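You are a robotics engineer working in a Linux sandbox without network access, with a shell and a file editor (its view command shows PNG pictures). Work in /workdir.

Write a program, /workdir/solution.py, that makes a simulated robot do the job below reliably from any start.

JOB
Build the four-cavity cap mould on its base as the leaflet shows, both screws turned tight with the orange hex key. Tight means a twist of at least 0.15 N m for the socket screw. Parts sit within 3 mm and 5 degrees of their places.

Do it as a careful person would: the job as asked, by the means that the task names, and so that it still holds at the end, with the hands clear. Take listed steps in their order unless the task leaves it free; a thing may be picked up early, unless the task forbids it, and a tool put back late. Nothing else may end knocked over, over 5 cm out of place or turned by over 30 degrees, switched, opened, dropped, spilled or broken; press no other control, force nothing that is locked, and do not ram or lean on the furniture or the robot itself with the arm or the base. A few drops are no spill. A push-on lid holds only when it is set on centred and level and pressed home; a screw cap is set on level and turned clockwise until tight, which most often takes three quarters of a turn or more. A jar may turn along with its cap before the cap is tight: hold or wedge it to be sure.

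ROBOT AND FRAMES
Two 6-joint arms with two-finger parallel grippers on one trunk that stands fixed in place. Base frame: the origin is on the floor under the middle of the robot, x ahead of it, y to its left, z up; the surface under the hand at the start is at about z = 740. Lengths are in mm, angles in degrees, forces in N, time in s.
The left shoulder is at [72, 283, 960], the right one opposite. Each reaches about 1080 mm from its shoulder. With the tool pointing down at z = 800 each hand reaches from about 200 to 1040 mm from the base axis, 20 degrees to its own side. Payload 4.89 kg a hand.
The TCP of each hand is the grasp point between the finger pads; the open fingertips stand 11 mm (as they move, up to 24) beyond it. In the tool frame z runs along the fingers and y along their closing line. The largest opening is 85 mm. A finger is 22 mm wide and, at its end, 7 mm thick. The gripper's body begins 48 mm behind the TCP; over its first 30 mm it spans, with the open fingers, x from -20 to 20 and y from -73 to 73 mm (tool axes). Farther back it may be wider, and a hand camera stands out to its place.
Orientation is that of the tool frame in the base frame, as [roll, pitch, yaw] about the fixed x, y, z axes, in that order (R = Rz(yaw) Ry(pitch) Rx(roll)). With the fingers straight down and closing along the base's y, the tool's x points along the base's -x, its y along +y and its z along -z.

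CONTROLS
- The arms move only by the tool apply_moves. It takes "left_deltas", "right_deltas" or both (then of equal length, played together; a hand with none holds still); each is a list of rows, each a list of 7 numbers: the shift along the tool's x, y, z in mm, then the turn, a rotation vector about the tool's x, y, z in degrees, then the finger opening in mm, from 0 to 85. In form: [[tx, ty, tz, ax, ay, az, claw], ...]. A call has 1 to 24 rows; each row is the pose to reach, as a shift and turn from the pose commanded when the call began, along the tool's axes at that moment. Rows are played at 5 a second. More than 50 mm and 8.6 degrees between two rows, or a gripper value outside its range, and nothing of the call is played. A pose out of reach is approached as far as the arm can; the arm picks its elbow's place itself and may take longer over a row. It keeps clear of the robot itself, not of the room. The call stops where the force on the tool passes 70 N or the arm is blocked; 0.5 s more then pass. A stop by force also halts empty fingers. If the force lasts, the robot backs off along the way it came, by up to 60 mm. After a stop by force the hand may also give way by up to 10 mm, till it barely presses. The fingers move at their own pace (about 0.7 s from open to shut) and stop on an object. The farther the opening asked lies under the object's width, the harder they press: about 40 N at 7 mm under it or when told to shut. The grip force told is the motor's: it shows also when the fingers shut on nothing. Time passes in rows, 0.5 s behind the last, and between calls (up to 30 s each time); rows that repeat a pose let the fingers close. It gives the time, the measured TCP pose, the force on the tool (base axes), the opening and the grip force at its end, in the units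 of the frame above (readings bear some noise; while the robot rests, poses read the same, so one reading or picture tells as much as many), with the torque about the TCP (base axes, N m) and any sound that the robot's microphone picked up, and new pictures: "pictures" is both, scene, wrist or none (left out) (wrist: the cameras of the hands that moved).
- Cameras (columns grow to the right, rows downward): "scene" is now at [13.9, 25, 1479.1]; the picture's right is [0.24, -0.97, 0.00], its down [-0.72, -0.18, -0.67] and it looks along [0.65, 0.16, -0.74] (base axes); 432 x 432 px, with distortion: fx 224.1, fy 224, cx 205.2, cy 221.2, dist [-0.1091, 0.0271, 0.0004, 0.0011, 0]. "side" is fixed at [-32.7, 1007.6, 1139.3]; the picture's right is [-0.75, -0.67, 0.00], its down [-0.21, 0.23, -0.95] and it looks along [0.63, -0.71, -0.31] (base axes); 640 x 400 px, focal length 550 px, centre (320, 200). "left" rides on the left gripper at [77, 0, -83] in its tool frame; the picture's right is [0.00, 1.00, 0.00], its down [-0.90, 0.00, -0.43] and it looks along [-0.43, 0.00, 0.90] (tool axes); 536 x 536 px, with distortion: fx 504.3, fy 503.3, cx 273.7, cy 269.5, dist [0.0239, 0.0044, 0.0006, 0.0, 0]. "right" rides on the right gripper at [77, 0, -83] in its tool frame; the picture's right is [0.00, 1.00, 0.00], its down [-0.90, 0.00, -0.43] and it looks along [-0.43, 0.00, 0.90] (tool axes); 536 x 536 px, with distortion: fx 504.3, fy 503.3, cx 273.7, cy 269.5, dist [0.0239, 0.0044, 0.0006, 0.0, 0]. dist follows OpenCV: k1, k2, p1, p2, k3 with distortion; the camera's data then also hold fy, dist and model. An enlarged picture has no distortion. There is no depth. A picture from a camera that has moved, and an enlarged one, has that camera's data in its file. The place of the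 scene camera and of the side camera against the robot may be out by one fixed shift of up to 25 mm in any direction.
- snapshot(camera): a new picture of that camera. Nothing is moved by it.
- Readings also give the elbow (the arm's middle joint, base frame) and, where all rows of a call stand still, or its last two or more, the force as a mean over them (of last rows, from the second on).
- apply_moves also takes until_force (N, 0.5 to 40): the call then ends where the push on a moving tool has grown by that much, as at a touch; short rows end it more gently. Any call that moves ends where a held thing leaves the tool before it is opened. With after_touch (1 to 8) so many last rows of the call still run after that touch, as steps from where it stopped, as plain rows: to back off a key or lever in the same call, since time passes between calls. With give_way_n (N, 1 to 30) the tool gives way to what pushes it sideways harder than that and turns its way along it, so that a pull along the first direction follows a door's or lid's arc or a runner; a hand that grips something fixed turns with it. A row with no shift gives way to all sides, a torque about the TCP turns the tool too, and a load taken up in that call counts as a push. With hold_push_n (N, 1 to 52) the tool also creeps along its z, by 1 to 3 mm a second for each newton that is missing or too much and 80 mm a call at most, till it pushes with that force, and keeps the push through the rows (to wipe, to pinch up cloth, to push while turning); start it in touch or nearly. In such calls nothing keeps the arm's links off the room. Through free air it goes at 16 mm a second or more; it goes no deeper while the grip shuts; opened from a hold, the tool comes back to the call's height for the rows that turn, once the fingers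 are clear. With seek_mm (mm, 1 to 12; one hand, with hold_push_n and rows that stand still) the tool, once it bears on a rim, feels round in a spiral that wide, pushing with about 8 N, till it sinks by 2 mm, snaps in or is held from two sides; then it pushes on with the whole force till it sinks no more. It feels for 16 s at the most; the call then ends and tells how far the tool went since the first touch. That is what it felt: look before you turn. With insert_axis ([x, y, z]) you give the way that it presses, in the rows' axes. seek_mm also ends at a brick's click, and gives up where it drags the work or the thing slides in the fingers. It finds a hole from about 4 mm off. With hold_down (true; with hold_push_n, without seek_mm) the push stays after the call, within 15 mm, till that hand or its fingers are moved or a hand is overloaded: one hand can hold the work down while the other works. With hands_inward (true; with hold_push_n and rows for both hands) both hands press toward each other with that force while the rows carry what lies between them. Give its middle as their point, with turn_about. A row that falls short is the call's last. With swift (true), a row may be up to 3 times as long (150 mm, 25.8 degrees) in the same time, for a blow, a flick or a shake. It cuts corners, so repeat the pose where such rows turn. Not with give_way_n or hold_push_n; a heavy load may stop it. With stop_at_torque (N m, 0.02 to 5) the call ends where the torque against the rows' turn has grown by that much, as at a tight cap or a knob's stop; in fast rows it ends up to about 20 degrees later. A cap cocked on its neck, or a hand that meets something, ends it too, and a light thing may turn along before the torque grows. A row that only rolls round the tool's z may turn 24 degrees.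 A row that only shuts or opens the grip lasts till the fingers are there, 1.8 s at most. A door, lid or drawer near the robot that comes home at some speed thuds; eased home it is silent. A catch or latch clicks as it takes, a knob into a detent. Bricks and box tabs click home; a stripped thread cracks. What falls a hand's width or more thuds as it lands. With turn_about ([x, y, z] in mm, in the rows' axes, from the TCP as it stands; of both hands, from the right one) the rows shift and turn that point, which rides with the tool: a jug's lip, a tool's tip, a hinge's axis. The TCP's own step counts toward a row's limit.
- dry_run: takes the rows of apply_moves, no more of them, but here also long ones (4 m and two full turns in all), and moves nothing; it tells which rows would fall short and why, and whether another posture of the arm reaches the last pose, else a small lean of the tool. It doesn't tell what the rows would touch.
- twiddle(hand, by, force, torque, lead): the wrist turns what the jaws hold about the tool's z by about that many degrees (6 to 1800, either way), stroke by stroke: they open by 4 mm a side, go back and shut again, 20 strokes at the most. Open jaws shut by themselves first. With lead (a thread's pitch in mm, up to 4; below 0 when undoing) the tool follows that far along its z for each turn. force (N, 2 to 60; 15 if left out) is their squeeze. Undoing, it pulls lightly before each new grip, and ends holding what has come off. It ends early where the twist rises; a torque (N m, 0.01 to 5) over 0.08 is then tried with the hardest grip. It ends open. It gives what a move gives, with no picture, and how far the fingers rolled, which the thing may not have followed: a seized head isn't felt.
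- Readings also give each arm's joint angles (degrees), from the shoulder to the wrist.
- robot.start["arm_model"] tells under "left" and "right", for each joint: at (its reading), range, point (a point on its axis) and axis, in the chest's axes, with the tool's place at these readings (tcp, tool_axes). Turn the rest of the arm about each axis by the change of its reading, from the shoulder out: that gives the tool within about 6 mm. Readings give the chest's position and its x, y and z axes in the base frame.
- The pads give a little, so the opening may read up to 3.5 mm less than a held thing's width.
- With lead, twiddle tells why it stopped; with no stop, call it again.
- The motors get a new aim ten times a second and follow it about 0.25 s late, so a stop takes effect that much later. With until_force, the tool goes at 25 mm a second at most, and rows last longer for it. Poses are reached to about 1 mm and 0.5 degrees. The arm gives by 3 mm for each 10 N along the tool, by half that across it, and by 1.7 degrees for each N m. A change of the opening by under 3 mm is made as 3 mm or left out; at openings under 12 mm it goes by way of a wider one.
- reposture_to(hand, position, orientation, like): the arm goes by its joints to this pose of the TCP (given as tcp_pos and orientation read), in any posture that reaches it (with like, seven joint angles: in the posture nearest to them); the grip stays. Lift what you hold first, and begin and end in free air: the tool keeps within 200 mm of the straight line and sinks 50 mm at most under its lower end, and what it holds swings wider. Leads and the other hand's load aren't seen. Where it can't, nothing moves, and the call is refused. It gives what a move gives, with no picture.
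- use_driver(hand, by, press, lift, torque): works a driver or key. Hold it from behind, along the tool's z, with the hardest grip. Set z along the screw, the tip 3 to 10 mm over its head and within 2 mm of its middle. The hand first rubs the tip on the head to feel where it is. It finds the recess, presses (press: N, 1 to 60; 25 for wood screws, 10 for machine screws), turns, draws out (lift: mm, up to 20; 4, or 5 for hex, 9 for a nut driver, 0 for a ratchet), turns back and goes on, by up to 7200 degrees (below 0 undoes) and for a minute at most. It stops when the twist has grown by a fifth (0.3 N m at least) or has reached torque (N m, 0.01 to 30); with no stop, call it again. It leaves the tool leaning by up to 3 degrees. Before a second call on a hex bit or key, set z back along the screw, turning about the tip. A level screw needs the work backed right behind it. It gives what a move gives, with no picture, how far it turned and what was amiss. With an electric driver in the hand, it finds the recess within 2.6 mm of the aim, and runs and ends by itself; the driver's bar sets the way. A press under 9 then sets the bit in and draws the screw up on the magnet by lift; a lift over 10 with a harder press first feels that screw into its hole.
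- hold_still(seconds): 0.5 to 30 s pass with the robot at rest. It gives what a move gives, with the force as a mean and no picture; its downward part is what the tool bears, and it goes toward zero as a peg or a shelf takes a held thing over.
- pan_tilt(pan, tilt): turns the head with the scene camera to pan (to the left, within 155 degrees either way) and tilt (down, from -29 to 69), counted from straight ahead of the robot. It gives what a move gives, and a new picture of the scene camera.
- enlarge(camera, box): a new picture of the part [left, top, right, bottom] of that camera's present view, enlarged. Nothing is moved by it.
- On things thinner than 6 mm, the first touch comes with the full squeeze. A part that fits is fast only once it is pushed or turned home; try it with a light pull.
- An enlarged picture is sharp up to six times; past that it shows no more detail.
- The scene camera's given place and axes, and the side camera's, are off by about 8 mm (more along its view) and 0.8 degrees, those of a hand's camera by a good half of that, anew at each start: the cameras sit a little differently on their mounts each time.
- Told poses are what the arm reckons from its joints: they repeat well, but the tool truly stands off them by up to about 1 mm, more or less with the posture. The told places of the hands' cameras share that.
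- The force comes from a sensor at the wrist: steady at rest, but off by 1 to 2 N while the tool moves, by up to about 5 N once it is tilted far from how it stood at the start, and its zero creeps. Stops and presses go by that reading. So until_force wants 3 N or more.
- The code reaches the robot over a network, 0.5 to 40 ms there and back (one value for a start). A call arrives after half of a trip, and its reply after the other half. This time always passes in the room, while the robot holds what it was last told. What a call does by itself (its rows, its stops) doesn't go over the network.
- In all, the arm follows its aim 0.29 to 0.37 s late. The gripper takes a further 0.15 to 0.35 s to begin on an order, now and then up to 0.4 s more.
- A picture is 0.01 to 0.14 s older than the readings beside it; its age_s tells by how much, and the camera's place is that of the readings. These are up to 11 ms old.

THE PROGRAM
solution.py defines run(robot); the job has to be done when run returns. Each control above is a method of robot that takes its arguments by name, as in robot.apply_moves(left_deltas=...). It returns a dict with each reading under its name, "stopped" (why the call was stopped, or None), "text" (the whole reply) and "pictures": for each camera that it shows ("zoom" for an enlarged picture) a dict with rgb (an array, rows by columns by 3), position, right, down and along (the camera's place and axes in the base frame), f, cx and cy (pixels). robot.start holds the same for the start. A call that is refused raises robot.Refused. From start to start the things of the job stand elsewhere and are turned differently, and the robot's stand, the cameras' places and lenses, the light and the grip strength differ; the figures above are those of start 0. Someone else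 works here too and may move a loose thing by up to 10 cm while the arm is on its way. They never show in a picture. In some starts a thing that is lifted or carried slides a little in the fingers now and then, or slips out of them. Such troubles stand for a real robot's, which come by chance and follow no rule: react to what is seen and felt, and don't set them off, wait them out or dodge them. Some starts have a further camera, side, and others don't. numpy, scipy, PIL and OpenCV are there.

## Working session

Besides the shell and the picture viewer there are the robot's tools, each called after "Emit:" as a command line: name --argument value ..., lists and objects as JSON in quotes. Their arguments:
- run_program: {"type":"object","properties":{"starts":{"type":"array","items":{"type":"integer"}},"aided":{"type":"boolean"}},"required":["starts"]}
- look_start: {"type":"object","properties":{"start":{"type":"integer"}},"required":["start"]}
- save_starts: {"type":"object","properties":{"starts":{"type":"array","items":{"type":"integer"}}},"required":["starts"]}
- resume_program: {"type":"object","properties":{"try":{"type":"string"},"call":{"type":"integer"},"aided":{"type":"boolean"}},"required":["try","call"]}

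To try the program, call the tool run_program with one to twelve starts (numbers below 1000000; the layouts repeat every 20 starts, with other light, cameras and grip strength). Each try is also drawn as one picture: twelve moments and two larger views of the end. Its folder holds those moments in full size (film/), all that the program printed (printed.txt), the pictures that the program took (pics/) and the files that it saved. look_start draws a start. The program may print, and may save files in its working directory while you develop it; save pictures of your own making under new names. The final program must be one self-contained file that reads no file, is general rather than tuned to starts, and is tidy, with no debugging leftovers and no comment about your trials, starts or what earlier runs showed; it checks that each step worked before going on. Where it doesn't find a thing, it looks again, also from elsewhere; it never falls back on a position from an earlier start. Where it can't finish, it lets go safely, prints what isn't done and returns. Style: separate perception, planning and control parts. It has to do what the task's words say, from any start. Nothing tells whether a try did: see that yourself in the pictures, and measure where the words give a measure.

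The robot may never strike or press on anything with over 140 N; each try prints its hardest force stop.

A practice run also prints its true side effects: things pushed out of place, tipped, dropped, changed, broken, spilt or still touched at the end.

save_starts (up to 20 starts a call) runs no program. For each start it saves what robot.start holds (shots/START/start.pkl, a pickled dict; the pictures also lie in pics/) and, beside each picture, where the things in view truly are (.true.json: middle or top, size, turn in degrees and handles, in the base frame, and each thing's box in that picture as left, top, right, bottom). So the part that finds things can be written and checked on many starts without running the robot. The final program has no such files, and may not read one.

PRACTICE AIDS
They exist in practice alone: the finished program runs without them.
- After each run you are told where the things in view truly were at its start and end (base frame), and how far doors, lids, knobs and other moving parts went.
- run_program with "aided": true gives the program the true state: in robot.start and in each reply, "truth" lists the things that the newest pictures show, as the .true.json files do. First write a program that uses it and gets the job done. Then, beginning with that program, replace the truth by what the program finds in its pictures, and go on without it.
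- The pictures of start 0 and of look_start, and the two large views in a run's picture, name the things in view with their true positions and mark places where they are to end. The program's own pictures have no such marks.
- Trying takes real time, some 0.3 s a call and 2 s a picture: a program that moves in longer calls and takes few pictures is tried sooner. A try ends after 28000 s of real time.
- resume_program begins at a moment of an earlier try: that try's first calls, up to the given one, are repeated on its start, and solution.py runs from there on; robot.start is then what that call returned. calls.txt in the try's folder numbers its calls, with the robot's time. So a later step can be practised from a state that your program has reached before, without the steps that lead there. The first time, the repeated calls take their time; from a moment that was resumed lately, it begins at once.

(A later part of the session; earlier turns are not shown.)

```bash
cd /workdir && cat src/40_planning.py src/50_control.py
```

```text
# ======================================================================================
# Planning
# ======================================================================================

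TABLE_LEVEL = 740.0  # until it is measured
ROW_SHIFT, ROW_TURN = 42.0, 8.0  # the longest step between two poses of a path
MOST_LEAN = 68.0  # of a hand that grips or lets go
SHOVE = 45.0  # how far a thing is pushed when no hand can get round it
STROKE = 300.0  # of the key; its flats then stand as before
JOINT_RANGES = np.array([[-170, 170], [-95, 112], [-180, 180], [12, 164], [-66, 273], [-170, 170], [-175, 175]])


class Mishap(Exception):
    """A step did not work out."""


@dataclass(frozen=True)
class Posture:
    """One arm with its wrist folded one way. Flipped, it reaches nearer to its own axis."""

    side: str
    flipped: bool = False

    @property
    def outward(self):
        return 1.0 if self.side == "left" else -1.0

    @property
    def root(self):
        return np.array([60.0, 420.0 * self.outward, 960.0])

    def wrist(self, tool):
        """The azimuth of the arm's plane and the end of the forearm."""
        centre = apply(tool, [0, 0, -242.0])
        spread = max(length((centre - self.root)[:2]), 134.0)
        azimuth = bearing(centre - self.root) + self.outward * np.degrees(np.arcsin(134.0 / spread))
        link = unit(np.cross(tool[:3, 2], turn(z=azimuth)[:3, 1])) * (-1 if self.flipped else 1)
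        return azimuth, link, centre - 100.0 * link

    def housings(self, tool):
        """The middles of the two wrist joints next to the forearm."""
        azimuth, _, forearm_end = self.wrist(tool)
        return forearm_end, forearm_end + 127.0 * self.outward * turn(z=azimuth)[:3, 1]

    def joints(self, tool):
        azimuth, link, forearm_end = self.wrist(tool)
        ahead, across = turn(z=azimuth)[:3, :2].T
        x, z = (forearm_end - self.root) @ ahead, (forearm_end - self.root)[2]
        elbow = np.arccos(np.clip((x * x + z * z - 425**2 - 392**2) / (2 * 425 * 392), -1, 1))
        shoulder = np.arctan2(x, z) - np.arctan2(392 * np.sin(elbow), 425 + 392 * np.cos(elbow))
        pitch = np.degrees(shoulder + elbow + np.arctan2(link[2], link @ ahead))
        yaw = np.degrees(np.arccos(self.outward * tool[:3, 2] @ across)) * (-1 if self.flipped else 1)
        roll = self.outward * bearing(-link @ tool[:3, :2])
        return np.array([-self.outward * azimuth, np.degrees(shoulder), 0.0, np.degrees(elbow),
                         wrap(pitch - 104) + 104, wrap(180 - yaw), roll])

    def own_links(self, tool):
        """The parts of the arm that its hand could run into, each as a rod: start, end, radius."""
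        frame = turn(z=self.wrist(tool)[0])
        shoulder = self.root - 138 * self.outward * frame[:3, 1]
        upper_arm = (frame @ turn(y=self.joints(tool)[1]))[:3, 2]
        return [(self.root - 160 * UP, self.root + 20 * UP, 76), (self.root, shoulder, 70),
                (shoulder, shoulder + 400 * upper_arm, 76)]

    def slack(self, tool):
        """How many degrees the joint nearest to its end has left; below 0 the pose is out of reach."""
        joints = self.joints(tool)
        return min((joints - JOINT_RANGES[:, 0]).min(), (JOINT_RANGES[:, 1] - joints).min())

    def heading_for(self, position, roll):
        """The heading at which the last joint reads roll, the tool pointing down."""
        return self.wrist(tool_down(position, 0))[0] + self.outward * roll + (180 if self.flipped else 0)

    def above(self, pose):
        return tool_down(pose[:3, 3] + 30 * UP, self.heading_for(pose[:3, 3], 0.0))

    def around(self, radius, azimuth, height, roll=0.0):
        """A pose so far from the arm's axis and so many degrees to its own side."""
        position = [*(self.root + radius * turn(z=self.outward * azimuth)[:3, 0])[:2], height]
        return tool_down(position, self.heading_for(position, roll))

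    def sweep(self, start, goal):
        """A path round the arm's axis, the hand turning the way that its last joint allows."""
        ends = []
        for tool in (start, goal):
            lean, heading = lean_and_heading(tool)
            offset = tool[:3, 3] - self.root
            usual = self.wrist(tool)[0] + self.outward * self.joints(tool)[6] + (180 if self.flipped else 0)
            ends.append([length(offset[:2]), bearing(offset), offset[2], usual + wrap(heading - usual), *lean])
        change = np.abs(np.subtract(*ends))
        arc = np.radians(change[1]) * max(ends[0][0], ends[1][0])
        rows = int(1 + max(length([change[0], arc, change[2]]) / ROW_SHIFT, (change[3] + length(change[4:])) / ROW_TURN))
        return [shift(*self.root + apply(turn(z=angle), [radius, 0, z])) @ turn(*lean) @ tool_down([0, 0, 0], heading)
                for radius, angle, z, heading, *lean in np.linspace(*ends, rows + 1)]


POSTURES = {Posture("left"): 0.0, Posture("right"): 1.5, Posture("left", True): 12.0, Posture("right", True): 13.0}


def straight(start, goal, row_shift=ROW_SHIFT):
    """The poses after the start on the straight way to the goal."""
    step = step_of(inverse(start) @ goal)
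    rows = int(1 + max(length(step[:3]) / row_shift, length(step[3:]) / ROW_TURN))
    return [start @ motion(step * share) for share in np.arange(1, rows + 1) / rows]


class Hand:
    """The room that a hand takes up, with what it holds: balls in the tool frame."""

    def __init__(self, posture, opening, held, wall):
        self.posture = posture
        self.fixtures = [Thing(PARKED_ARM, shift(195, -400 * posture.outward, 960)), Thing(SHELF, shift(z=745)), wall]
        sections = np.concatenate([finger_sections(opening, side) for side in (-1, 1)], axis=1)
        points = [sections.reshape(-1, 3), ((sections[1:] + sections[:-1]) / 2).reshape(-1, 3)]
        if held:
            points.append(held.skin[::3])
        points = np.vstack(points)
        self.balls = np.vstack([np.c_[points, np.zeros(len(points))], HAND_BODY])
        self.radii = np.r_[self.balls[:, 3], 60, 60]

    def centres(self, tools):
        return np.array([np.vstack([apply(tool, self.balls[:, :3]), *self.posture.housings(tool)]) for tool in tools])

    def room(self, tools, things, horizon=30.0):
        """The least gap to the things over all these poses of the tool."""
        centres = self.centres(tools)
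        return min([horizon] + [(thing.distance(centres, horizon + 60) - self.radii).min() for thing in things])

    def lowest(self, tools):
        return (self.centres(tools)[..., 2] - self.radii).min()

    def slack(self, tools):
        """The least slack of the joints; each 2 mm of room from the robot and the wall count as a degree."""
        gaps = [(distance_to_segment(centres, start, end) - self.radii).min() - radius
                for tool, centres in zip(tools, self.centres(tools)) for start, end, radius in self.posture.own_links(tool)]
        return min(self.room(tools, self.fixtures, 60) / 2, min(gaps) / 2, *map(self.posture.slack, tools))


@dataclass(eq=False)
class Hold(Thing):
    """A thing between the fingers, its pose in the tool frame."""

    width: float


@dataclass
class Grasp:
    posture: Posture
    hold: Hold
    spin: float  # of the hand about the thing's own axis
    opening: float
    cost: float

    def tool(self, pose, height=0.0):
        """The tool with its fingers round a thing at this pose, or backed off from there by a height."""
        tool = pose @ turn(z=self.spin) @ inverse(self.hold.pose)
        way = pose[:3, 2] if Thing(self.hold.shape, pose).upright else unit(UP - tool[2, 1] * tool[:3, 1])
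        return shift(*height * way) @ tool


def hold_by(shape, tips, width):
    """The hold for a pose of the fingertips in the thing's frame."""
    return Hold(shape, inverse(tips @ shift(z=-fingertips(width))), width)


def usual_holds(shape):
    """The holds by which an upright thing is worked with: the plain one, then those for tight corners."""
    if shape.round:
        variants = [(0, 0), (4, 0), (-4, 0), (0, 12), (0, -12), (0, 24), (0, -24)]
    elif shape is KEY:  # leaning a little, so that the camera sees the tip past the handle
        variants = [(0, -8), (-6, -5), (-12, -3)]
    else:
        variants = [(0, 0), (15, 0), (-15, 0)]
    return [hold_by(shape, shift(offset, 0, shape.grip_level + 0.19 * abs(tilt)) @ turn(y=180 + tilt), shape.grip_width)
            for offset, tilt in variants]


def leaning_holds(thing, leans, camera_sides, spot):
    """Holds across a spot of a thing's axis, the hand leaning toward the thing's top; deep ones first."""
    shape = thing.shape
    yaw, width = (90, KEY_HANDLE.height) if shape is KEY else (0, shape.grip_width)
    holds = [hold_by(shape, level(spot, yaw) @ turn(y=180 + thing.tilt - lean) @ shift(-5 * np.sign(lean), 0, depth)
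                     @ turn(z=side), width)
             for depth, lean, side in product((11, 7, 4, 2), leans, camera_sides) if depth < 0.6 * shape.height]
    return [hold for hold in holds if PALM.distance(hold.skin).min() > 2]


def righting_holds(thing):
    """The holds that bring a thing a step nearer to being used. Leaning now saves leaning later."""
    if thing.upright:
        return usual_holds(thing.shape)
    if thing.shape is KEY:
        return leaning_holds(thing, (55, 50, 62), [180], KEY_HEAD)
    return leaning_holds(thing, (32, 42, 29), [0], thing.shape.waist)


def makeshift_holds(thing):
    """Holds that do for lifting a thing out of an awkward place."""
    shape, middle = thing.shape, thing.shape.bounds.mean(0)
    if shape is KEY:
        return leaning_holds(thing, (0, 32, -32), (0, 180), KEY_HEAD) + [
            hold_by(KEY, shift(*KEY_HEAD) @ shift(x) @ turn(x=90) @ turn(z=side) @ shift(z=depth), 20.0)
            for depth, x, side in product((7, 2), (-19, 19), (0, 180))]
    if not shape.round:
        return [hold_by(shape, shift(x, 0, shape.height - depth) @ turn(y=180), shape.grip_width)
                for x, depth in product((0, 20, -20, 40, -40), (10, 6))]
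    by_ends = [hold_by(shape, shift(*middle) @ turn(y=270) @ turn(z=side) @ shift(offset, 0, depth), shape.height)
               for depth, offset, side in product((9, 4), (0, 7, -7), (90, -90))]
    spots = [shape.waist, middle, shape.height * UP - shape.waist * (shape is PILLAR)]
    return members(leaning_holds(thing, (0, 18, -18, -35), (0, 180), spot) for spot in spots) + by_ends


def stances(shape):
    """The poses in which a thing may be let go on the table, the best first. A flat ring tips over by itself."""
    lying = [raised(shape.resting(turn(x=87)), height) for height in (0, 4, 8)]
    standing = [shape.resting(turn(y=tilt)) for tilt in ((0, 30, 48) if shape in (RING, LOCATOR) else (0,))]
    return standing * (shape is not KEY) + [*lying, shape.resting(turn(y=180))] * (shape not in PLATES)


def view_pose(target, heading, tilt, distance):
    """The tool pose from which the hand's camera has the target in the middle of its picture."""
    tool = tool_down([0, 0, 0], heading, tilt)
    return shift(*np.subtract(target, apply(tool @ CAMERA, [0, 0, distance]))) @ tool


def calibration_poses(hand, target, things):
    """Close views of a target from all round, the hand upright and leaning by turns."""
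    poses = []
    for roll, tilt in ((135, 22), (67, 0), (0, 22), (-67, 0), (-135, 22)):
        heading = hand.posture.heading_for(target, roll)
        trials = [view_pose(target, heading, tilt, distance) for distance in range(190, 400, 30)]
        poses += [tool for tool in trials if hand.slack([tool]) > 4 and hand.room([tool], things, 40) >= 40][:1]
    return poses


def poses_around(hand, target, things, distance, floor):
    """Views of a target from four sides, as slanting and as near as the room above a floor allows."""
    poses = []
    for roll in (135, 45, -45, -135):
        trials = (view_pose(target, hand.posture.heading_for(target, roll), tilt, distance + more)
                  for tilt in (-5, 10, 50, 30) for more in (0, 40, 90, 150))
        poses += islice((tool for tool in trials if hand.lowest([tool]) > floor and hand.slack([tool]) > 5
                         and hand.room([tool], things, 35) >= 35), 1)
    return poses


def lookout(hand, above, things):
    """A pose beside the one above a seat, from which the camera sees past a small held part."""
    tool = above @ shift(x=-20)
    while hand.room([tool], things) < 12:
        tool = raised(tool, 10)
    return tool


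def pin_lookout(hand, above, target, things):
    """The pose nearest to the one above a seat from which the camera sees a target beside a held plate."""
    tools = []
    for depth, aside, row in product((140, 170, 210, 260), (-0.43, 0.43), (-0.3, -0.1, 0.05)):
        tools.append(shift(*target - apply(above @ CAMERA, depth * np.array([aside, row, 1]))) @ above)
    return min(tools, key=lambda tool: length((tool - above)[:3, 3])
               + 1000 * (hand.room([tool], things) < 22 or hand.slack([tool]) < 2))


def aims_around(pose, radius):
    """A pose, and then six more to try if that one misses."""
    return [pose] + [pose @ shift(*radius * turn(z=angle)[:3, 0]) for angle in (0, 180, 120, 300, 240, 60)]


def stroke_start(posture, spot):
    """An upright key at a spot, turned as far back as the hand has to be before a stroke."""
    return level(spot, posture.heading_for(spot, STROKE / 2 * posture.outward))


def can_stroke(hand, head):
    start, grip = stroke_start(hand.posture, head), inverse(usual_holds(KEY)[0].pose)
    tools = [start @ level(height * UP, -angle) @ grip for angle in np.linspace(0, STROKE, 11) for height in (0, 30)]
    return hand.slack(tools) > 1


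def key_before(spot, hold, height):
    """The pose of an upright key, its tip so high, at which the camera sees the tip against a spot."""
    ray = spot[:3, :3] @ apply(inverse(hold), CAMERA[:3, 3])
    return shift(*ray * height / ray[2]) @ spot


def survey_poses(side, table, round_number):
    """High views of one half of the table; each further round looks from between the earlier ones."""
    spots = ([(620, -60), (330, -60), (360, -320), (620, -320)] if side == "right"
             else [(360, 620), (620, 600), (620, 260), (330, 260)])
    dx, dy, heading = [(0, 0, 0), (60, -110, 30), (90, 110, -30)][round_number % 3]
    return [view_pose([x + dx, y + dy, table], heading, 12 if x > 500 else 25, 515) for x, y in spots]


class Bench:
    """What is known of the table and of the things on it, and the ways of a hand among them."""

    def __init__(self):
        self.table = TABLE_LEVEL
        self.groups, self.lost = [], whole_kit()  # what a hand holds is in neither
        self.mould, self.holder = [next(group for group in self.lost if group[0].shape is shape)
                                   for shape in (BASE, HOLDER)]
        self.bare = np.zeros((0, 2))  # spots of the table with bare wood all around
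        self.extent = np.array([[0, -1000], [1100, 1000]])  # of the table; until it is seen, all within reach
< truncated lines 304-343 >
...no longer in their places. A core is safe only under its plate."""
        for group in list(self.groups):
            if group[0].shape is not LEAFLET and vanished(views, group[0], self.besides(group[0])):
                self.lose(group)
        if self.mould in self.groups and self.top_plate().shape is BASE:
            for core in self.mould[1:]:
                if vanished(views, core, self.besides(core)):
                    self.mislay(core)

    def discover(self, views, groups):
        found = discover(views, groups, self.table, self.things)
        self.groups, self.lost = self.groups + found, [group for group in self.lost if group not in found]

    def recover(self, group, thing):
        """Enters a lost part where it was found. What seems to stand on the table is taken to do just that."""
        if thing.shape is PILLAR and thing.tilt > 90:
            thing = thing.overturned()
        foot, axis = thing.pose[:3, 3], thing.pose[:3, 2]
        if thing.tilt < (5 if thing.shape.round else 1) and foot[2] < self.table + 2.5:
            thing.pose = level([*foot[:2], self.table], bearing(thing.pose[:2, 0]))
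        elif thing.shape.round:
            thing.pose = level(foot, bearing(axis)) @ turn(y=thing.tilt)
        self.lost.remove(group)
        self.groups.append([thing])

    @property
    def headroom(self):
        """The level above which the hand is clear of whatever stands where it is not known to."""
        return self.table + max([65] + [thing.shape.height + 50 for thing in members(self.lost)])

    def top_plate(self):
        return [thing for thing in self.mould if not thing.shape.round][-1]

    def pins(self):
        """The two outermost parts that the next plate goes over."""
        pins = sorted((thing for thing in self.mould if thing.shape in (CORE, PILLAR)),
                      key=lambda thing: thing.top @ self.mould[0].pose[:3, 0])
        return pins[0], pins[-1]

    def vacated(self):
        return [seat for seat, thing in self.seated.items() if thing not in self.mould]

    def seat_pose(self, seat):
        if seat.shape.round:
            pose = self.top_plate().pose @ shift(x=seat.x)
            return level([*pose[:2, 3], self.table + seat.level], bearing(pose[:2, 0]))
        first, last = (pin.top[:2] for pin in self.pins())
        return level([*(first + last) / 2, self.table + seat.level], bearing(last - first))

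    def tight_head(self, screw):
        """The top of a screw once it is tight."""
        base = self.mould[0].pose
        holes = [base @ shift(x, 0, BASE.height + RETAINER.height + SCREW_HEAD) for x in SCREW_XS]
        return min(holes, key=lambda hole: apart(hole, screw.pose))[:3, 3]

    def ledge(self, screw):
        """A spot on the bare top of the base, beside a screw."""
        return self.tight_head(screw) + self.mould[0].pose[:3, :3] @ [0, 42, -RETAINER.height - SCREW_HEAD]

    def set_level(self, table):
        move_things(self.things, shift(z=table - self.table))
        self.table = table

    def map_wood(self, views):
        plan = Plan(views, self.table, 5.0)
        _, patches = cv2.connectedComponents(cv2.erode(np.uint8(plan.share(WOOD) > 0.4), np.ones((3, 3))))
        top = patches == np.bincount(patches[patches > 0]).argmax()
        reach = 5.0 * cv2.distanceTransform(np.uint8(top), cv2.DIST_L2, 5)
        self.bare = plan.points[::6, ::6, :2][reach[::6, ::6] > 30]
        self.extent = np.array([plan.points[top].min(0), plan.points[top].max(0)])[:, :2]

    def in_the_open(self, points):
        """Which points lie over the table, short of its back rail and not behind the leaflet."""
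        inside = ((points[..., :2] > self.extent[0]) & (points[..., :2] < self.extent[1] - [25, 0])).all(-1)
        for leaflet in self.loose(LEAFLET):
            local = apply(inverse(leaflet.pose), points)
            inside &= (np.abs(local[..., 0]) > LEAFLET.bounds[1, 0] + 15) | (local[..., 1] < 10)
        return inside

    def free_places(self, thing, near):
        """The thing at spots of the table with room for it and the fingers, the nearest untried ones first."""
        spots = sorted(self.bare[self.bare[:, 0] > 270], key=lambda spot: (
            sum(length(spot - earlier) < 50 for earlier in self.laid[-3:]), length(spot - near[:2])))
        for spot, yaw in product(spots, [0] if thing.shape.round and abs(thing.tilt - 90) > 89 else range(0, 360, 24)):
            place = Thing(thing.shape, level([*spot, self.table], yaw) @ thing.pose)
            points = place.skin[::4]
            if (length(points[:, None, :2] - self.bare).min(1).max() < 45
                    and all(other.distance(points, 22).min() >= 22 for other in self.things)):
                yield place

    def resting_place(self, posture, held, near, takers):
        """Where and how to set a held part down, upright if the hold allows, for one of the takers."""
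        for resting in (Thing(held.shape, stance) for stance in stances(held.shape)):
            if abs(180 - held.tilt - resting.tilt) > MOST_LEAN:
                continue
            for thing in islice(self.free_places(resting, near), 900):
                settled = thing if not 1 < thing.tilt < 60 else Thing(held.shape, level([*thing.middle[:2], self.table]))
                placings = self.grasps(posture, thing, [held])
                if placings and any(self.grasps(taker, settled, righting_holds(settled)) for taker in takers):
                    return thing.pose, placings[0]
        raise Mishap(f"there is no free spot for the {held.shape.name}")

    def route(self, hand, start, goal):
        """Up, across well above the table and clear of all things, and down; None if there is no way."""
        least_slack = min(2.0, hand.slack([start]) - 0.5)
        for height in min(start[2, 3], goal[2, 3]) + np.arange(0, 400, 15):
            across = hand.posture.sweep(*[raised(tool, max(0, height - tool[2, 3])) for tool in (start, goal)])
            if (hand.lowest(across) >= self.headroom
                    and hand.room(across, self.things) >= 22 and hand.slack(across) > least_slack):
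                up = straight(start, across[0]) if height > start[2, 3] else []
                down = straight(across[-1], goal) if height > goal[2, 3] else []
                return up + across[1:] + down
        return None

    def grasps(self, posture, thing, holds, roll=0.0, ignored=()):
        """The ways for this arm to have its fingers round a thing, coming from above; the best first."""
        others = [other for other in self.besides(*ignored)
                  if other.shape is not thing.shape or length(other.middle - thing.middle) > 8]
        found = []
        for rank, (hold, gap) in enumerate([*product(holds, (16, 8)), *product(holds, [4])]):
            opening = min(hold.width + gap, WIDE_OPEN)
            hand = self.hand(posture, opening)
            for spin in range(0, 360, 15 if thing.shape.round else 180):
                grasp = Grasp(posture, hold, spin, opening, POSTURES[posture] + rank / 2)
                tool = grasp.tool(thing.pose)
                askew = abs(tool[2, 1])
                if (angle_between(tool[:3, 2], -UP) > MOST_LEAN or askew > 0.8
                        or hand.lowest([tool]) < self.table + 0.5 or abs(posture.joints(tool)[6]) > 163):
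                    continue
                slack = hand.slack([tool, raised(tool, 100 if posture.flipped else max(100, self.table + 195 - tool[2, 3]))])
                room = slack > 1.5 and hand.room([grasp.tool(thing.pose, height) for height in (0, 15, 35, 60, 90)], others)
                failures = sum(2 + tool[:3, 0] @ goal[:3, 0] for by, goal in self.refused
                               if by == posture and apart(tool, goal) < 90)
                if room > 0.8 and failures < 7:
                    hidden = not unhidden(thing.top[None], apply(raised(tool, 60), CAMERA[:3, 3]), others)[0]
                    grasp.cost += (20 / room + 15 / slack + 20 * hidden + 20 * askew + 7 * failures
                                   + abs(posture.joints(tool)[6] - roll) / 100)
                    found.append(grasp)
            if any(grasp.cost < POSTURES[posture] + rank / 2 + 5 for grasp in found):
                break
        return sorted(found, key=lambda grasp: grasp.cost)

    def shoves(self, thing):
        """The ways for shut fingers to push a hemmed-in thing clear, the best first: posture, start, end."""
        others, reaches, skin, pushes = self.besides(thing), np.linspace(0, SHOVE, 6), thing.skin, []
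        for angle in range(0, 360, 15):
            frame = level([*thing.middle[:2], 0], angle)
            swept, local = skin + np.outer(reaches, frame[:3, 0])[:, None], apply(inverse(frame), skin)
            gaps = np.min([other.distance(swept, 30).min(1) for other in others], axis=0)
            if gaps.min() < max(-4.0, min(gaps[0], 0.0) - 2.0) or not self.in_the_open(apply(frame, [SHOVE + 40, 0, 0])):
                continue
            for share, height in product(np.linspace(-1, 1, 11), (thing.middle[2] - 2, skin[:, 2].max() - 5)):
                aside = share * np.ptp(local[:, 1]) / 2
                met = local[np.abs(local[:, 1] - aside) < 13]
                if len(met):
                    back = (met[:, 0] - 0.35 * np.maximum(met[:, 2] - height, 0)).min() - 10
                    start = frame @ tool_down([back, aside, height + fingertips(0)], 90)
                    pushes.append((15 * abs(share) - gaps.mean(), start, frame[:3, 0]))
        for (_, start, way), posture, spin in product(sorted(pushes, key=lambda push: push[0]), POSTURES, (0, 180)):
            hand, tool = self.hand(posture, 0.0), start @ turn(z=spin)
            down = [raised(tool, rise) for rise in (100, 40, 15, 0)]
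            along = [shift(*reach * way) @ tool for reach in reaches]
            if hand.room(down + along, others) > 0.8 and hand.room(down, [thing]) > 0.8 and hand.slack(down + along) > 3:
                yield posture, tool, along[-1]


# ======================================================================================
# Control
# ======================================================================================


class Arm:
    """Moves one arm. Rows count from the pose last commanded, so that pose is kept track of."""

    def __init__(self, robot, side):
        self.robot, self.side, self.reading = robot, side, robot.start
        self.camera, self.claw = Camera(), WIDE_OPEN
        self.table = TABLE_LEVEL  # by this arm's reckoning
        self.bias, self.looks = np.zeros(3), 0  # how the readings stand off the poses told with pictures
        self.first_view = self.look()
        self.commanded, self.agreements = self.pose, 1

    def read(self, name):
        return np.array(self.reading[f"{self.side}_{name}"], float)

    @property
    def pose(self):
        pose = shift(*self.read("tcp_pos") + self.bias)
        pose[:3, :3] = Rotation.from_euler("xyz", self.read("orientation"), degrees=True).as_matrix()
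        return pose

    @property
    def posture(self):
        return Posture(self.side, bool(self.read("joint angles")[5] < 0))

    @property
    def opening(self):
        return float(self.read("grip_width"))

    def rows(self, poses):
        steps = np.array([step_of(inverse(self.commanded) @ pose) for pose in poses])
        for earlier, later in zip(steps[:, 3:], steps[1:, 3:]):
            if length(later - earlier) > 180:  # past half a turn
                later -= 360 * unit(later)
        return {f"{self.side}_deltas": [[*step, float(self.claw)] for step in steps.tolist()]}

    def can_follow(self, path):
        sparse = path[::-1 - len(path) // 24][::-1]
        return "would fall short" not in self.robot.dry_run(**self.rows(sparse))["text"]

    def play(self, poses, **options):
        """One call through these poses. Tells whether the last of them was reached."""
        self.reading = self.robot.apply_moves(**self.rows(poses), **options)
        miss = step_of(inverse(poses[-1]) @ self.pose)
        on_track = length(miss[:3]) < 1.3 and length(miss[3:]) < 0.8 and not self.reading["stopped"]
        self.agreements = min(self.agreements + 1, 8) if on_track and "hold_push_n" not in options else 1
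        self.commanded = poses[-1] @ motion(miss / self.agreements)
        return length(miss[:3]) < 6 and length(miss[3:]) < 3

    def follow(self, path, **options):
        """Along a path of any length, coming to rest at its end."""
        path = path + path[-1:]
        return all(self.play(path[first:first + 21], **options) for first in range(0, len(path), 21))

    def glide(self, goal, row_shift=25.0):
        return self.follow(straight(self.commanded, goal, row_shift))

    def settle(self, goal):
        """Comes down onto a pose in steps, each making up for how far the joints lagged in the last."""
        for height in (8, 4, 0):
            self.glide(raised(goal, height) @ inverse(self.pose) @ self.commanded)

    def feel(self, goal, force, row_shift):
        """Straight toward a pose, until it is reached or something is touched."""
        path = straight(self.commanded, goal, max(row_shift, length(goal[:3, 3] - self.commanded[:3, 3]) / 23))
        self.play(path, until_force=force)

    def seek(self, radius, force, direction):
        """Pushes, and feels round for the hole."""
        axis = [float(value) for value in direction @ self.commanded[:3, :3]]
        self.play([self.commanded] * 4, hold_push_n=force, seek_mm=radius, insert_axis=axis)

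    def set_claw(self, opening):
        self.claw = min(opening, WIDE_OPEN)
        self.play([self.commanded])

    def flip_wrist(self):
        """Changes to the other posture, the tool ending where it is."""
        like = Posture(self.side, not self.posture.flipped).joints(self.pose)
        self.reading = self.robot.reposture_to(hand=self.side, position=self.read("tcp_pos").tolist(),
                                               orientation=self.read("orientation").tolist(), like=like.tolist())
        self.commanded, self.agreements = self.pose, 1

    def view_of(self, picture):
        view = View(picture, self.camera, self.opening)
        self.looks += 1
        self.bias = self.bias + (view.tool - self.pose)[:3, 3] / self.looks
        return view

    def look(self):
        return self.view_of(self.robot.snapshot(camera=self.side)["pictures"][self.side])

    def look_closer(self, point, radius):
        """An enlarged view of what lies around a point."""
        view = self.first_view
        point = apply(view.tool @ inverse(self.pose), point)
        half = np.clip(radius / view.pixel_size(point), 45, view.size.min() / 2)
        middle = np.clip(view.project(point), half, view.size - half)
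        box = [int(value) for value in np.r_[middle - half, middle + half]]
        return self.view_of(self.robot.enlarge(camera=self.side, box=box)["pictures"]["zoom"])
```

```bash
cd /workdir && cat src/60_skills.py
```

```text
# ======================================================================================
# Skills: looking and handling, each step checked
# ======================================================================================

SEEN = 0.45  # the least edge support of a thing that counts as found
PLAIN = 0.55  # the same for a thing against a clear background
GLIMPSED = 0.3  # the same for a thing that has been felt, too
HOME = 1.5  # how near to its level a part must come to count as seated
SIGHTING_HEIGHT = 40.0  # of the key's tip over the light face against which it is seen


class Worker:
    """Both arms, one working at a time, and what they know of the bench."""

    def __init__(self, robot):
        self.robot, self.bench = robot, Bench()
        self.arms = {side: Arm(robot, side) for side in ("left", "right")}
        self.arm = self.arms["left"]
        self.held = None
        self.surveyed, self.rounds = [], 0

    # ---- getting about ----

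    def hand(self):
        return self.bench.hand(self.arm.posture, self.arm.opening if self.held else self.arm.claw, self.held)

    def travel(self, goal, onward=()):
        """Goes to a pose from which the arm can also reach the onward ones, if need be by a detour."""
        arm, route = self.arm, partial(self.bench.route, self.hand())
        for stops in ([], [shift(x=120) @ arm.commanded], [shift(x=-150) @ arm.commanded]):
            legs = [route(*ends) for ends in zip([arm.commanded, *stops], [*stops, goal])]
            if all(legs) and arm.can_follow([*members(legs), *onward]):
                arrived = arm.follow(members(legs))
                self.check_grip()
                if arrived:
                    return
                break
        self.bench.refused.append((arm.posture, goal))
        raise Mishap(f"the {arm.side} arm has no clear way")

    def glide(self, goal):
        arrived = self.arm.glide(goal)
        self.check_grip()
        if not arrived:
            raise Mishap(f"the {self.arm.side} arm fell short")

    def feel(self, goal, force, row_shift=2.0):
        self.arm.feel(goal, force, row_shift)
        self.check_grip()

    def check_grip(self):
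        if self.held and (self.arm.opening < 4 or "left the tool" in str(self.arm.reading["stopped"])):
            thing, self.held = self.held, None
            self.bench.lost.append([thing])
            raise Mishap(f"the {thing.shape.name} slipped out of the fingers")

    def park(self):
        self.travel(self.arm.posture.around(400, 62, self.bench.table + 330))

    def use(self, posture):
        if posture.side != self.arm.side:
            self.park()
            self.arm = self.arms[posture.side]
            self.bench.set_level(self.arm.table)
        for radius, roll in product((330, 400), (90, -90)):
            if self.arm.posture != posture:
                self.travel(self.arm.posture.around(radius, 10, self.bench.table + 200, roll))
                with suppress(self.robot.Refused):
                    self.arm.flip_wrist()
        if self.arm.posture != posture:
            raise Mishap("the wrist could not be flipped")

    # ---- finding things ----

    def views_from(self, tools, look=None):
        views = []
        for tool in tools:
            with suppress(Mishap):
                self.travel(tool)
                if self.arm.claw < WIDE_OPEN:
                    self.arm.set_claw(WIDE_OPEN)
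                views.append((look or self.arm.look)())
        return views

    def views_around(self, spot, distance, look=None):
        tools = poses_around(self.bench.hand(self.arm.posture), spot, self.bench.things, distance, self.bench.headroom)
        return self.views_from(tools if self.arm.read("joint angles")[6] > 0 else tools[::-1], look)

    def survey(self):
        """Looks over the whole table with both hands, each time from other places."""
        views = []
        for side in sorted(self.arms, key=lambda side: side == self.arm.side):
            self.use(Posture(side))
            own_views = self.views_from(survey_poses(side, self.bench.table, self.rounds))
            if self.arm.camera.wood is None:
                self.arm.camera.learn_wood(own_views)
            views += own_views
        self.rounds += 1
        return views

    def take_stock(self):
        for _ in range(3):
            if self.bench.lost:
                self.surveyed += self.survey()
                self.bench.discover(self.surveyed, self.bench.lost)
        if self.bench.mould in self.bench.lost:
            raise Mishap("the mould base was not found")
        self.bench.map_wood(self.surveyed)
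        for side in ("right", "left"):
            if not self.arms[side].camera.calibrated:
                self.use(Posture(side))
                self.calibrate()

    def calibrate(self):
        """Measures how the working hand's camera sits, by views of a large thing from all round."""
        bench, camera = self.bench, self.arm.camera
        choices = [calibration_poses(bench.hand(self.arm.posture), group[0].top, bench.things)
                   for group in (bench.mould, bench.holder) if group in bench.groups]
        views = [view for view in self.surveyed if view.camera is camera] + self.views_from(max(choices, key=len))
        landmarks = [group for group in bench.groups if group[0].shape is not LEAFLET]
        for group, move in zip(landmarks, calibrate(camera, views, [group[0] for group in landmarks])):
            move_things(group, move)
        bench.table = self.arm.table = bench.mould[0].pose[2, 3]

    def look_over(self, spot):
        """Looks for what is lost, first around a spot and then all over the table."""
        bench = self.bench
        self.search(self.views_around(np.r_[spot[:2], bench.table], 320))
        if bench.lost:
            self.search(self.survey())

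    def search(self, views):
        bench = self.bench
        if not views:
            return
        bench.lose_vanished(views)
        bench.discover(views, [group for group in bench.lost if not group[0].shape.grip_width])
        for group in [group for group in bench.lost if group[0].shape.grip_width]:
            for spot in Search(views, bench.things, bench.table).suspect_spots(group[0].shape, bench.in_the_open, 2):
                if group in bench.lost:
                    self.examine(group, spot)

    def examine(self, group, spot):
        """Looks closely from all sides whether a lost part lies at a spot, and how."""
        bench, shape = self.bench, group[0].shape
        side = min(self.arms, key=lambda side: abs(length((Posture(side).root - spot)[:2]) - 560) - 120 * (side == self.arm.side))
        self.use(Posture(side))
        if len(views := self.views_around(spot, 210 if shape.round else 330)) < 2:
            return
        search = Search(views, bench.things, bench.table)
        spots = search.suspect_spots(shape, lambda points: bench.in_the_open(points) & (
            length((points - spot)[..., :2]) < 50 + length(np.ptp(shape.bounds, axis=0))), 2)
        merit, thing = max(members(search.candidates(shape, spot) for spot in spots),
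                           key=lambda pair: pair[0], default=(0.0, None))
        self.note("examine", shape.name, merit, spot, thing and thing.middle, thing and thing.tilt)
        if merit < (GLIMPSED if shape.round and shape.colour in (STEEL, BLACK) else SEEN):
            return
        if shape.round:
            closer = partial(self.arm.look_closer, thing.middle, np.hypot(shape.radius, shape.height / 2) + 6)
            views = self.views_around(thing.middle, 210, closer) or views
            ways_up = [thing, thing.overturned()] if shape.reversible else [thing]
            fits = [freely_fitted(views, way, bench.things) for way in ways_up]
            fit, thing = max(fits, key=lambda pair: pair[0].support)
            self.note("closer", *[pair[0].support for pair in fits], thing.middle, thing.tilt)
            if fit.support < GLIMPSED:
                return
        bench.recover(group, thing)

    def obstacles(self, view, things):
        return self.bench.besides(*things) + (moved([self.held], view.tool) if self.held else [])

    def refit(self, view, group, reach):
        """Updates a group that stands on the table, or gives it up as lost."""
        fit = on_table(view, group, reach, self.obstacles(view, group))
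        first = moved(group, fit.move)[0]
        self.note("refit", first.shape.name, fit)
        wrong_colour = first.shape.round and first.upright and colour_share(view, first, first.shape.colour) < 0.3
        if fit.support < (SEEN if first.upright else GLIMPSED) or wrong_colour:
            self.bench.lose(group)
            raise Mishap(f"the {first.shape.name} is not where it was")
        if len(group) == 1 or max(apart(fit.move @ end, end) for end in ends_of(first)) > 2.0:
            move_things(group, fit.move)
        if len(group) > 1:  # what rides on the first thing has play, so that one has the last word
            fit = on_table(view, group[:1], 1.0, self.obstacles(view, group[:1]))
            self.note("own", fit)
            if fit.count >= 60 and fit.support >= SEEN:
                move_things(group, fit.move)

    def trim(self, view, thing, leeway, least=SEEN):
        """Updates a thing that has a little play in its seat. Tells whether it was seen."""
        pivot = thing.pose @ shift(z=min(15.0, thing.shape.height))
        fit = Locator([view], [thing], pivot, leeway, self.obstacles(view, [thing]), grain=max(*leeway, 4) / 5).best()
        self.note("trim", thing.shape.name, fit)
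        if fit.support >= SEEN:
            move_things([thing], fit.move)
        return fit.support >= least

    def confirm(self, thing):
        """Updates a thing that is about to be picked up, and what carries it."""
        view, group = self.arm.look(), self.bench.group_of(thing)
        self.refit(view, group, 10.0 if thing.upright else 3.0)
        if thing is not group[0] and not self.trim(view, thing, PLAY_IN_HOLDER[thing.shape]):
            self.bench.mislay(thing)
            raise Mishap(f"the {thing.shape.name} was not seen in the holder")

    def check_mould(self, view):
        bench = self.bench
        self.refit(view, bench.mould, 4.0)
        if bench.top_plate().shape is not BASE:
            self.trim(view, bench.top_plate(), [1.5, 1.5, 0, 0, 0, 0.6])

    def check_seated(self, thing):
        shape = thing.shape
        view = self.arm.look_closer(thing.top, shape.radius + 15) if shape.round else self.arm.look()
        if not self.trim(view, thing, [2, 2, 0, 0, 0, 0 if shape.round else 1], GLIMPSED):
            self.bench.mislay(thing)
            raise Mishap(f"the {shape.name} is not seen in its place")

    def check_pins(self, above):
        """Measures the tops of the two parts over which the held plate has to go."""
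        for pin in self.bench.pins():
            self.travel(pin_lookout(self.hand(), above, pin.top, self.bench.things))
            if not self.trim(self.arm.look_closer(pin.top, pin.shape.radius + 15), pin, [4, 4, 0, 0, 0, 0]):
                self.put_down()
                self.travel(raised(self.arm.posture.above(pin.pose), pin.shape.height + 40))
                self.check_mould(self.arm.look())
                self.check_seated(pin)
                raise Mishap(f"the {pin.shape.name} was not seen beside the plate")

    def check_hold(self):
        """Measures how the held part sits in the fingers. Tells how far its foot has slid or swung."""
        held, shape = self.held, self.held.shape
        extent = np.hypot(shape.radius, shape.height / 2) + 14
        view = self.arm.look_closer(apply(self.arm.pose, held.middle), extent) if shape.round else self.arm.look()
        pivot, yaw = view.tool @ shift(*apply(held.pose, shape.waist)), 0 if shape.round else 1
        near, far = [Locator([view], moved([held], view.tool), pivot, leeway, self.bench.things, held=True).best()
                     for leeway in ([1.5, 1, 0.5, 1, 2, yaw], [8, 1, 10, 1, 32, yaw])]
        fit = far if far.support > near.support + 0.08 else near
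        self.note("hold", shape.name, near, far, pivot=pivot)
        if fit.support < GLIMPSED:
            raise Mishap(f"the {shape.name} was not made out in the fingers")
        before, held.pose = ends_of(held), inverse(view.tool) @ fit.move @ view.tool @ held.pose
        return length(np.subtract(ends_of(held), before)[:, :3, 3]).max()

    # ---- picking up and setting down ----

    def best_grasp(self, thing, postures, holds):
        options = [grasp for posture in postures for grasp in self.bench.grasps(posture, thing, holds)[:1]]
        return min(options, default=None, key=lambda grasp: grasp.cost + (grasp.posture != self.arm.posture))

    def approach(self, thing, postures, holds):
        """Brings the open fingers just above a thing, looking on the way. Gives the grasp, if there is one."""
        shape = thing.shape
        clear = 6 + (shape.height - shape.grip_level if thing.upright else min(np.ptp(thing.skin[:, 2]), 40))
        for _ in range(3):
            grasp, expected = self.best_grasp(thing, postures, holds), thing.pose
            if not grasp:
                return None
            self.note("grasp", grasp.posture.side, grasp.posture.flipped, holds.index(grasp.hold), len(holds), grasp.cost)
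            self.use(grasp.posture)
            self.arm.claw = grasp.opening
            self.travel(grasp.tool(thing.pose, clear + (40 if shape.round else 60)), [grasp.tool(thing.pose)])
            self.confirm(thing)
            if apart(thing.pose, expected) < 6:
                expected = thing.pose
                self.feel(grasp.tool(thing.pose, clear), 6, 4.0)
                self.confirm(thing)
                if apart(thing.pose, expected) < 3:
                    return grasp
        raise Mishap(f"the {shape.name} does not stay in its place")

    def pick(self, thing, postures, holds):
        """Lifts a thing by one of the holds. Tells whether any of the postures could get at it."""
        grasp, shape = self.approach(thing, postures, holds), thing.shape
        if not grasp:
            return False
        tool = grasp.tool(thing.pose)
        self.feel(tool, 6, 4.0)
        arrived = self.arm.pose[2, 3] < tool[2, 3] + 2.5
        if arrived:
            self.arm.set_claw(0)
        if abs(self.arm.opening - grasp.hold.width + 0.7) > 2.5:
            self.arm.set_claw(grasp.opening)
            self.glide(grasp.tool(thing.pose, 70))
            self.bench.refused.append((grasp.posture, tool))
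            self.bench.mislay(thing)
            raise Mishap(f"the fingers did not {'close on' if arrived else 'get round'} the {shape.name}")
        offset = (inverse(self.arm.pose) @ thing.pose - grasp.hold.pose) @ np.r_[shape.waist, 1]
        self.bench.take(thing)
        self.held = Hold(shape, shift(offset[0], 0, offset[2]) @ grasp.hold.pose, grasp.hold.width)
        self.glide(grasp.tool(thing.pose, 45))
        return True

    def placings(self, posture, hold, pose):
        options = self.bench.grasps(posture, Thing(hold.shape, pose), [hold], self.arm.read("joint angles")[6])
        return sorted(options, key=lambda grasp: grasp.cost + 3 * (grasp.spin % 180 != 0))

    def able_postures(self, shape, pose):
        thing, holds, loose = Thing(shape, pose), usual_holds(shape)[:1], self.bench.loose(shape)
        return [posture for posture in POSTURES if self.bench.grasps(posture, thing, holds, ignored=loose)]

    def best_placing(self, pose):
        options = self.placings(self.arm.posture, self.held, pose)
        if not options:
            raise Mishap(f"the hand cannot bring the {self.held.shape.name} to its place")
        return options[0]

    def holding_at(self, pose, height=0.0):
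        """The tool pose that has the held thing so high above a pose."""
        return raised(pose, height) @ inverse(self.held.pose)

    def height_over(self, pose):
        return (self.arm.pose @ self.held.pose)[2, 3] - pose[2, 3]

    def let_go(self, pose, opening, group):
        """Opens the fingers and rises clear. The thing joins a group on the bench."""
        thing, self.held = Thing(self.held.shape, pose), None
        self.bench.add(thing, group)
        self.arm.set_claw(opening)
        self.arm.glide(raised(self.arm.commanded, thing.shape.height - thing.shape.grip_level + 55))
        return thing

    def sink(self, pose, guided):
        """Feels down for as long as the held thing gets lower. Until its seat guides it, it is set straight if it slides."""
        shape = self.held.shape
        for force in (6, 8, 8, 8):
            gap = self.height_over(pose)
            self.feel(raised(self.arm.commanded, -max(gap, 0) - 3), force)
            self.note("touch", self.height_over(pose), self.arm.read("force"), (self.arm.pose - self.holding_at(pose))[:2, 3])
            if abs(self.height_over(pose)) < HOME:
                break
            if not shape.slender and not 0 < self.height_over(pose) < guided and self.check_hold() > 2.0:
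                if moved([self.held], self.arm.pose)[0].tilt > 6:
                    raise Mishap(f"the {shape.name} has turned in the fingers")
                self.glide(self.holding_at(pose, self.height_over(pose) + 2))
            elif not HOME < self.height_over(pose) < gap - 0.5:
                break

    def push_in(self, pose, lead, spare=0.0):
        """Lowers the held thing into its hole, or over its pins, to a pose or to so much below it.

        Tells whether it got there; a round thing may also be left standing safely in its hole.
        """
        shape = self.held.shape
        guided = lead - 6 if shape.round else 0.0
        try:
            self.glide(self.holding_at(pose, max(self.height_over(pose), lead + 15)))
            for aim in aims_around(pose, 1.1) if shape.slender else [pose]:
                if self.height_over(pose) > lead - 6:
                    self.arm.settle(self.holding_at(aim, lead + 7))
                    if shape in PLATES:
                        self.feel(raised(self.arm.commanded, -11), 4)
                        if self.check_hold() > 2.0:
                            raise Mishap(f"the {shape.name} caught at one end")
                    self.sink(aim, guided)
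            for radius in (3, 4, 5):
                if self.height_over(pose) > HOME:
                    self.arm.seek(radius, 15, -UP)
                    self.check_grip()
                    self.note("seek", self.height_over(pose), (self.arm.pose - self.holding_at(pose))[:2, 3])
                    self.sink(pose, guided)
            if not -2.5 - spare - 3 * shape.slender < (gap := self.height_over(pose)) < max(HOME, guided):
                raise Mishap(f"the {shape.name} stopped {gap:.1f} mm from its level")
        except Mishap:
            self.glide(raised(self.arm.commanded, lead + 10))
            raise
        return gap < HOME

    def press_home(self, thing):
        """Presses on a round thing with a fingertip on each side of its bore. Tells whether it is home."""
        arm, opening = self.arm, 2 + sum(2 * radius for _, radius in thing.shape.holes)
        tool = shift(*thing.top - apply(arm.commanded, fingertips(opening) * UP)) @ arm.commanded
        arm.claw = opening
        self.glide(raised(tool, 20))
        self.feel(raised(tool, -7), 10)
        self.note("press", (arm.pose - tool)[2, 3])
        if (arm.pose - tool)[2, 3] > HOME:
            arm.seek(1.5, 15, -UP)
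            self.note("press seek", (arm.pose - tool)[2, 3])
        gap = (arm.pose - tool)[2, 3]
        self.glide(raised(tool, 45))
        arm.set_claw(thing.shape.grip_width + 16)
        return -5 < gap < HOME

    def set_aside(self, takers):
        """Sets the held part on a free spot of the table, where one of these postures can take it."""
        shape = self.held.shape
        pose, placing = self.bench.resting_place(self.arm.posture, self.held, self.arm.pose[:3, 3], takers)
        pose = pose @ turn(z=placing.spin)
        self.travel(self.holding_at(pose, 70))
        with suppress(Mishap):
            self.check_hold()
        self.glide(self.holding_at(pose, 55))
        self.feel(self.holding_at(pose, 12), 4, 4.0)
        if self.height_over(pose) > 15:
            raise Mishap(f"something lies where the {shape.name} was to be set down")
        self.feel(self.holding_at(pose, -4), 3, 1.0)
        thing = self.let_go(pose, placing.opening, [])
        if thing.tilt > 1:  # it may have rolled or tipped
            self.bench.laid.append(thing.middle[:2])
            self.find_again(thing, thing.middle)

    def find_again(self, thing, spot):
        self.bench.mislay(thing)
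        self.examine([thing], spot)

    def shove(self, thing):
        """Pushes a thing that the fingers cannot get round into the open."""
        posture, start, end = next(self.bench.shoves(thing), 3 * [None])
        if not posture:
            raise Mishap(f"no hand can get at the {thing.shape.name}")
        self.note("shove", thing.shape.name, start[:3, 3], end[:3, 3])
        self.use(posture)
        self.arm.claw = 0.0
        self.travel(raised(start, 70), [start, end])
        self.feel(start, 4, 4.0)
        if self.arm.pose[2, 3] < start[2, 3] + 2.5:
            self.feel(end, 12)
        self.glide(raised(self.arm.commanded, 80))
        self.find_again(thing, thing.middle + (self.arm.pose - start)[:3, 3] * [1, 1, 0])

    def put_down(self, takers=POSTURES):
        slot = self.bench.holder[0].pose @ KEY_SLOT
        if self.held and self.held.shape is KEY and self.held.tilt > 130 and self.placings(self.arm.posture, self.held, slot):
            self.stand_key_in_holder()
        elif self.held:
            self.set_aside(takers)

    def nearest(self, shape):
        if not self.bench.loose(shape):
            raise Mishap(f"the {shape.name} was not found")
        base = self.bench.mould[0]  # what lies on it is in the way, and comes first
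        return min(self.bench.loose(shape), key=lambda thing: (not overlap(thing, base), apart(thing.pose, self.arm.pose)))

    def fetch(self, shape, able):
        """Takes a loose thing upright with one of the able postures, first moving it or standing it up if need be."""
        self.put_down()
        for _ in range(5):
            thing = self.nearest(shape)
            if self.pick(thing, able, righting_holds(thing)):
                if thing.upright:
                    return
            elif not self.pick(thing, POSTURES, righting_holds(thing) + makeshift_holds(thing)):
                self.shove(thing)
            self.put_down(able)
        raise Mishap(f"the {shape.name} could not be taken upright")

    # ---- fitting parts ----

    def install(self, seat):
        bench, shape = self.bench, seat.shape
        if bench.seated.get(seat) in bench.mould:
            return
        if not self.held or self.held.shape is not shape:
            self.fetch(shape, self.able_postures(shape, raised(bench.seat_pose(seat), seat.proud)))
        placing = self.best_placing(raised(bench.seat_pose(seat), seat.proud))
        above = placing.tool(raised(bench.seat_pose(seat), seat.lead + 35))
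        if shape.round:
            self.travel(lookout(self.hand(), above, bench.things), [raised(above, -seat.lead - 35)])
            self.check_mould(self.arm.look())
        else:
            self.check_pins(above)
            self.travel(above, [raised(above, -seat.lead - 35)])
        self.check_hold()
        pose = bench.seat_pose(seat) @ turn(z=placing.spin)
        home = self.push_in(raised(pose, seat.proud), seat.lead - seat.proud, seat.proud)
        thing = bench.seated[seat] = self.let_go(pose, placing.opening, bench.mould)
        if (seat.proud or not home) and not self.press_home(thing):
            bench.mislay(thing)
            raise Mishap(f"the {shape.name} does not go home")
        self.check_seated(thing)

    # ---- the key ----

    def sight_key(self):
        """Measures in which direction the key's tip shows. Tells how far off it was thought to be."""
        held, before = self.held, self.held.pose
        for _ in range(2):
            view = self.arm.look_closer((self.arm.pose @ held.pose)[:3, 3], 25)
            tip = Thing(KEY_TIP, view.tool @ held.pose)
            pivot = view.tool @ shift(*held.pose[:3, 3])
            near, far = [Locator([view], [tip], pivot, [*reach, 0, 0, 0, 0], held=True).best()
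                         for reach in ((3, 3), (15, 5))]
            fit = far if far.support > near.support + 0.08 else near
            self.note("tip", near, far, pivot=pivot)
            if fit.support >= PLAIN:
                held.pose = inverse(view.tool) @ fit.move @ tip.pose
                return apart(held.pose, before)
            self.check_hold()
        raise Mishap("the key's tip was not made out")

    def gauge_key(self, spot):
        """Finds how far off the sighted tip is, by touching a spot with it, and then how the key leans."""
        held = self.held
        self.glide(self.holding_at(spot, 25))
        self.feel(self.holding_at(spot, -10), 4)
        ray = (held.pose - CAMERA @ self.arm.camera.mount)[:3, 3]
        self.note("gauge", self.height_over(spot))
        held.pose = shift(*ray * self.height_over(spot) / (spot[:3, :3] @ held.pose[:3, :3].T @ -ray)[2]) @ held.pose
        self.glide(raised(self.arm.pose, SIGHTING_HEIGHT))
        view = self.arm.look()
        pivot = view.tool @ shift(*held.pose[:3, 3])
        fit = Locator([view], moved([held], view.tool), pivot, [0, 0, 0, 1, 10, 1], held=True).best()
        self.note("hold", fit, pivot=pivot)
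        held.pose = inverse(view.tool) @ fit.move @ view.tool @ held.pose
        self.note("key", step_of(turn(y=180) @ held.pose))

    def sighting_pose(self, spot):
        return self.holding_at(key_before(spot, self.held.pose, SIGHTING_HEIGHT))

    def stroke(self, head):
        """Sets the key on a screw and turns it clockwise, pressing. Tells whether the twist stopped it."""
        self.glide(self.holding_at(head, SCREW_TRAVEL + 4))
        self.feel(self.holding_at(head, -SOCKET_DEPTH - 2), 4)
        self.note("key touch", self.height_over(head))
        for _ in range(2):
            start = shift(*-head[:3, 3]) @ self.arm.commanded
            self.arm.play([level(head[:3, 3], -share * STROKE / 2) @ start for share in np.arange(1, 19) / 18],
                          hold_push_n=8, stop_at_torque=2 * TIGHT_TORQUE)
            self.check_grip()
            if self.arm.reading["stopped"]:
                return "torque" in self.arm.reading["stopped"]
        return False

    def tighten(self, number):
        bench = self.bench
        screw = [thing for thing in bench.mould if thing.shape is SCREW][number]
        able = [posture for posture in self.able_postures(KEY, bench.holder[0].pose @ KEY_SLOT) if can_stroke(bench.hand(posture, KEY.grip_width), screw.top)]
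        if not self.held or self.held.width != KEY.grip_width or self.arm.posture not in able:
            self.fetch(KEY, able)
        arm = self.arm
        self.travel(raised(self.sighting_pose(stroke_start(arm.posture, bench.ledge(screw))), 30))
        self.check_mould(arm.look())
        head, ledge = [stroke_start(arm.posture, spot) for spot in (bench.tight_head(screw), bench.ledge(screw))]
        aims = [head] + aims_around(head, 0.9)
        in_doubt = True
        for _ in range(14):
            arm.follow(arm.posture.sweep(arm.commanded, self.sighting_pose(ledge)))
            self.check_grip()
            if self.sight_key() > 1.2 or in_doubt:
                self.gauge_key(ledge)
            if length((self.held.pose - usual_holds(KEY)[0].pose)[:3, 3]) > 11:
                self.put_down()
                raise Mishap("the key has slid in the fingers")
            resisted = self.stroke(aims[0])
            short = self.height_over(head) + SOCKET_DEPTH
            self.note("stroke", short, resisted, arm.read("force"), arm.read("wrist_torque"))
            if not resisted:
                self.glide(head @ turn(z=2) @ inverse(head) @ arm.pose)  # frees the key's flats
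            self.glide(raised(arm.pose, 28 - short))
            if resisted and abs(short) < HOME:
                screw.pose = raised(head, -SCREW.height)
                return
            missed = short > SCREW_TRAVEL
            in_doubt = missed or resisted or short < -HOME
            aims = aims[1:] + aims[:1] if missed else aims
        raise Mishap("the screw does not come tight")

    def put_key_back(self):
        slot = self.bench.holder[0].pose @ KEY_SLOT
        self.put_down()
        if not self.nearest(KEY).upright or apart(self.nearest(KEY).pose, slot) > 6:
            self.fetch(KEY, self.able_postures(KEY, slot))
            self.stand_key_in_holder()

    def stand_key_in_holder(self):
        bench, holder = self.bench, self.bench.holder[0]
        placing = self.best_placing(holder.pose @ KEY_SLOT)
        middle = level(HOLDER.height * UP, 90 + placing.spin)
        self.travel(raised(self.sighting_pose(holder.pose @ middle), 20))
        self.refit(self.arm.look(), bench.holder, 6.0)
        with suppress(Mishap):
            self.sight_key()
        self.gauge_key(holder.pose @ middle)
        pose = holder.pose @ KEY_SLOT @ turn(z=placing.spin)
        self.push_in(pose, 29)
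        self.let_go(pose, placing.opening, bench.holder)

    def note(self, *values, **named):
        pass
```

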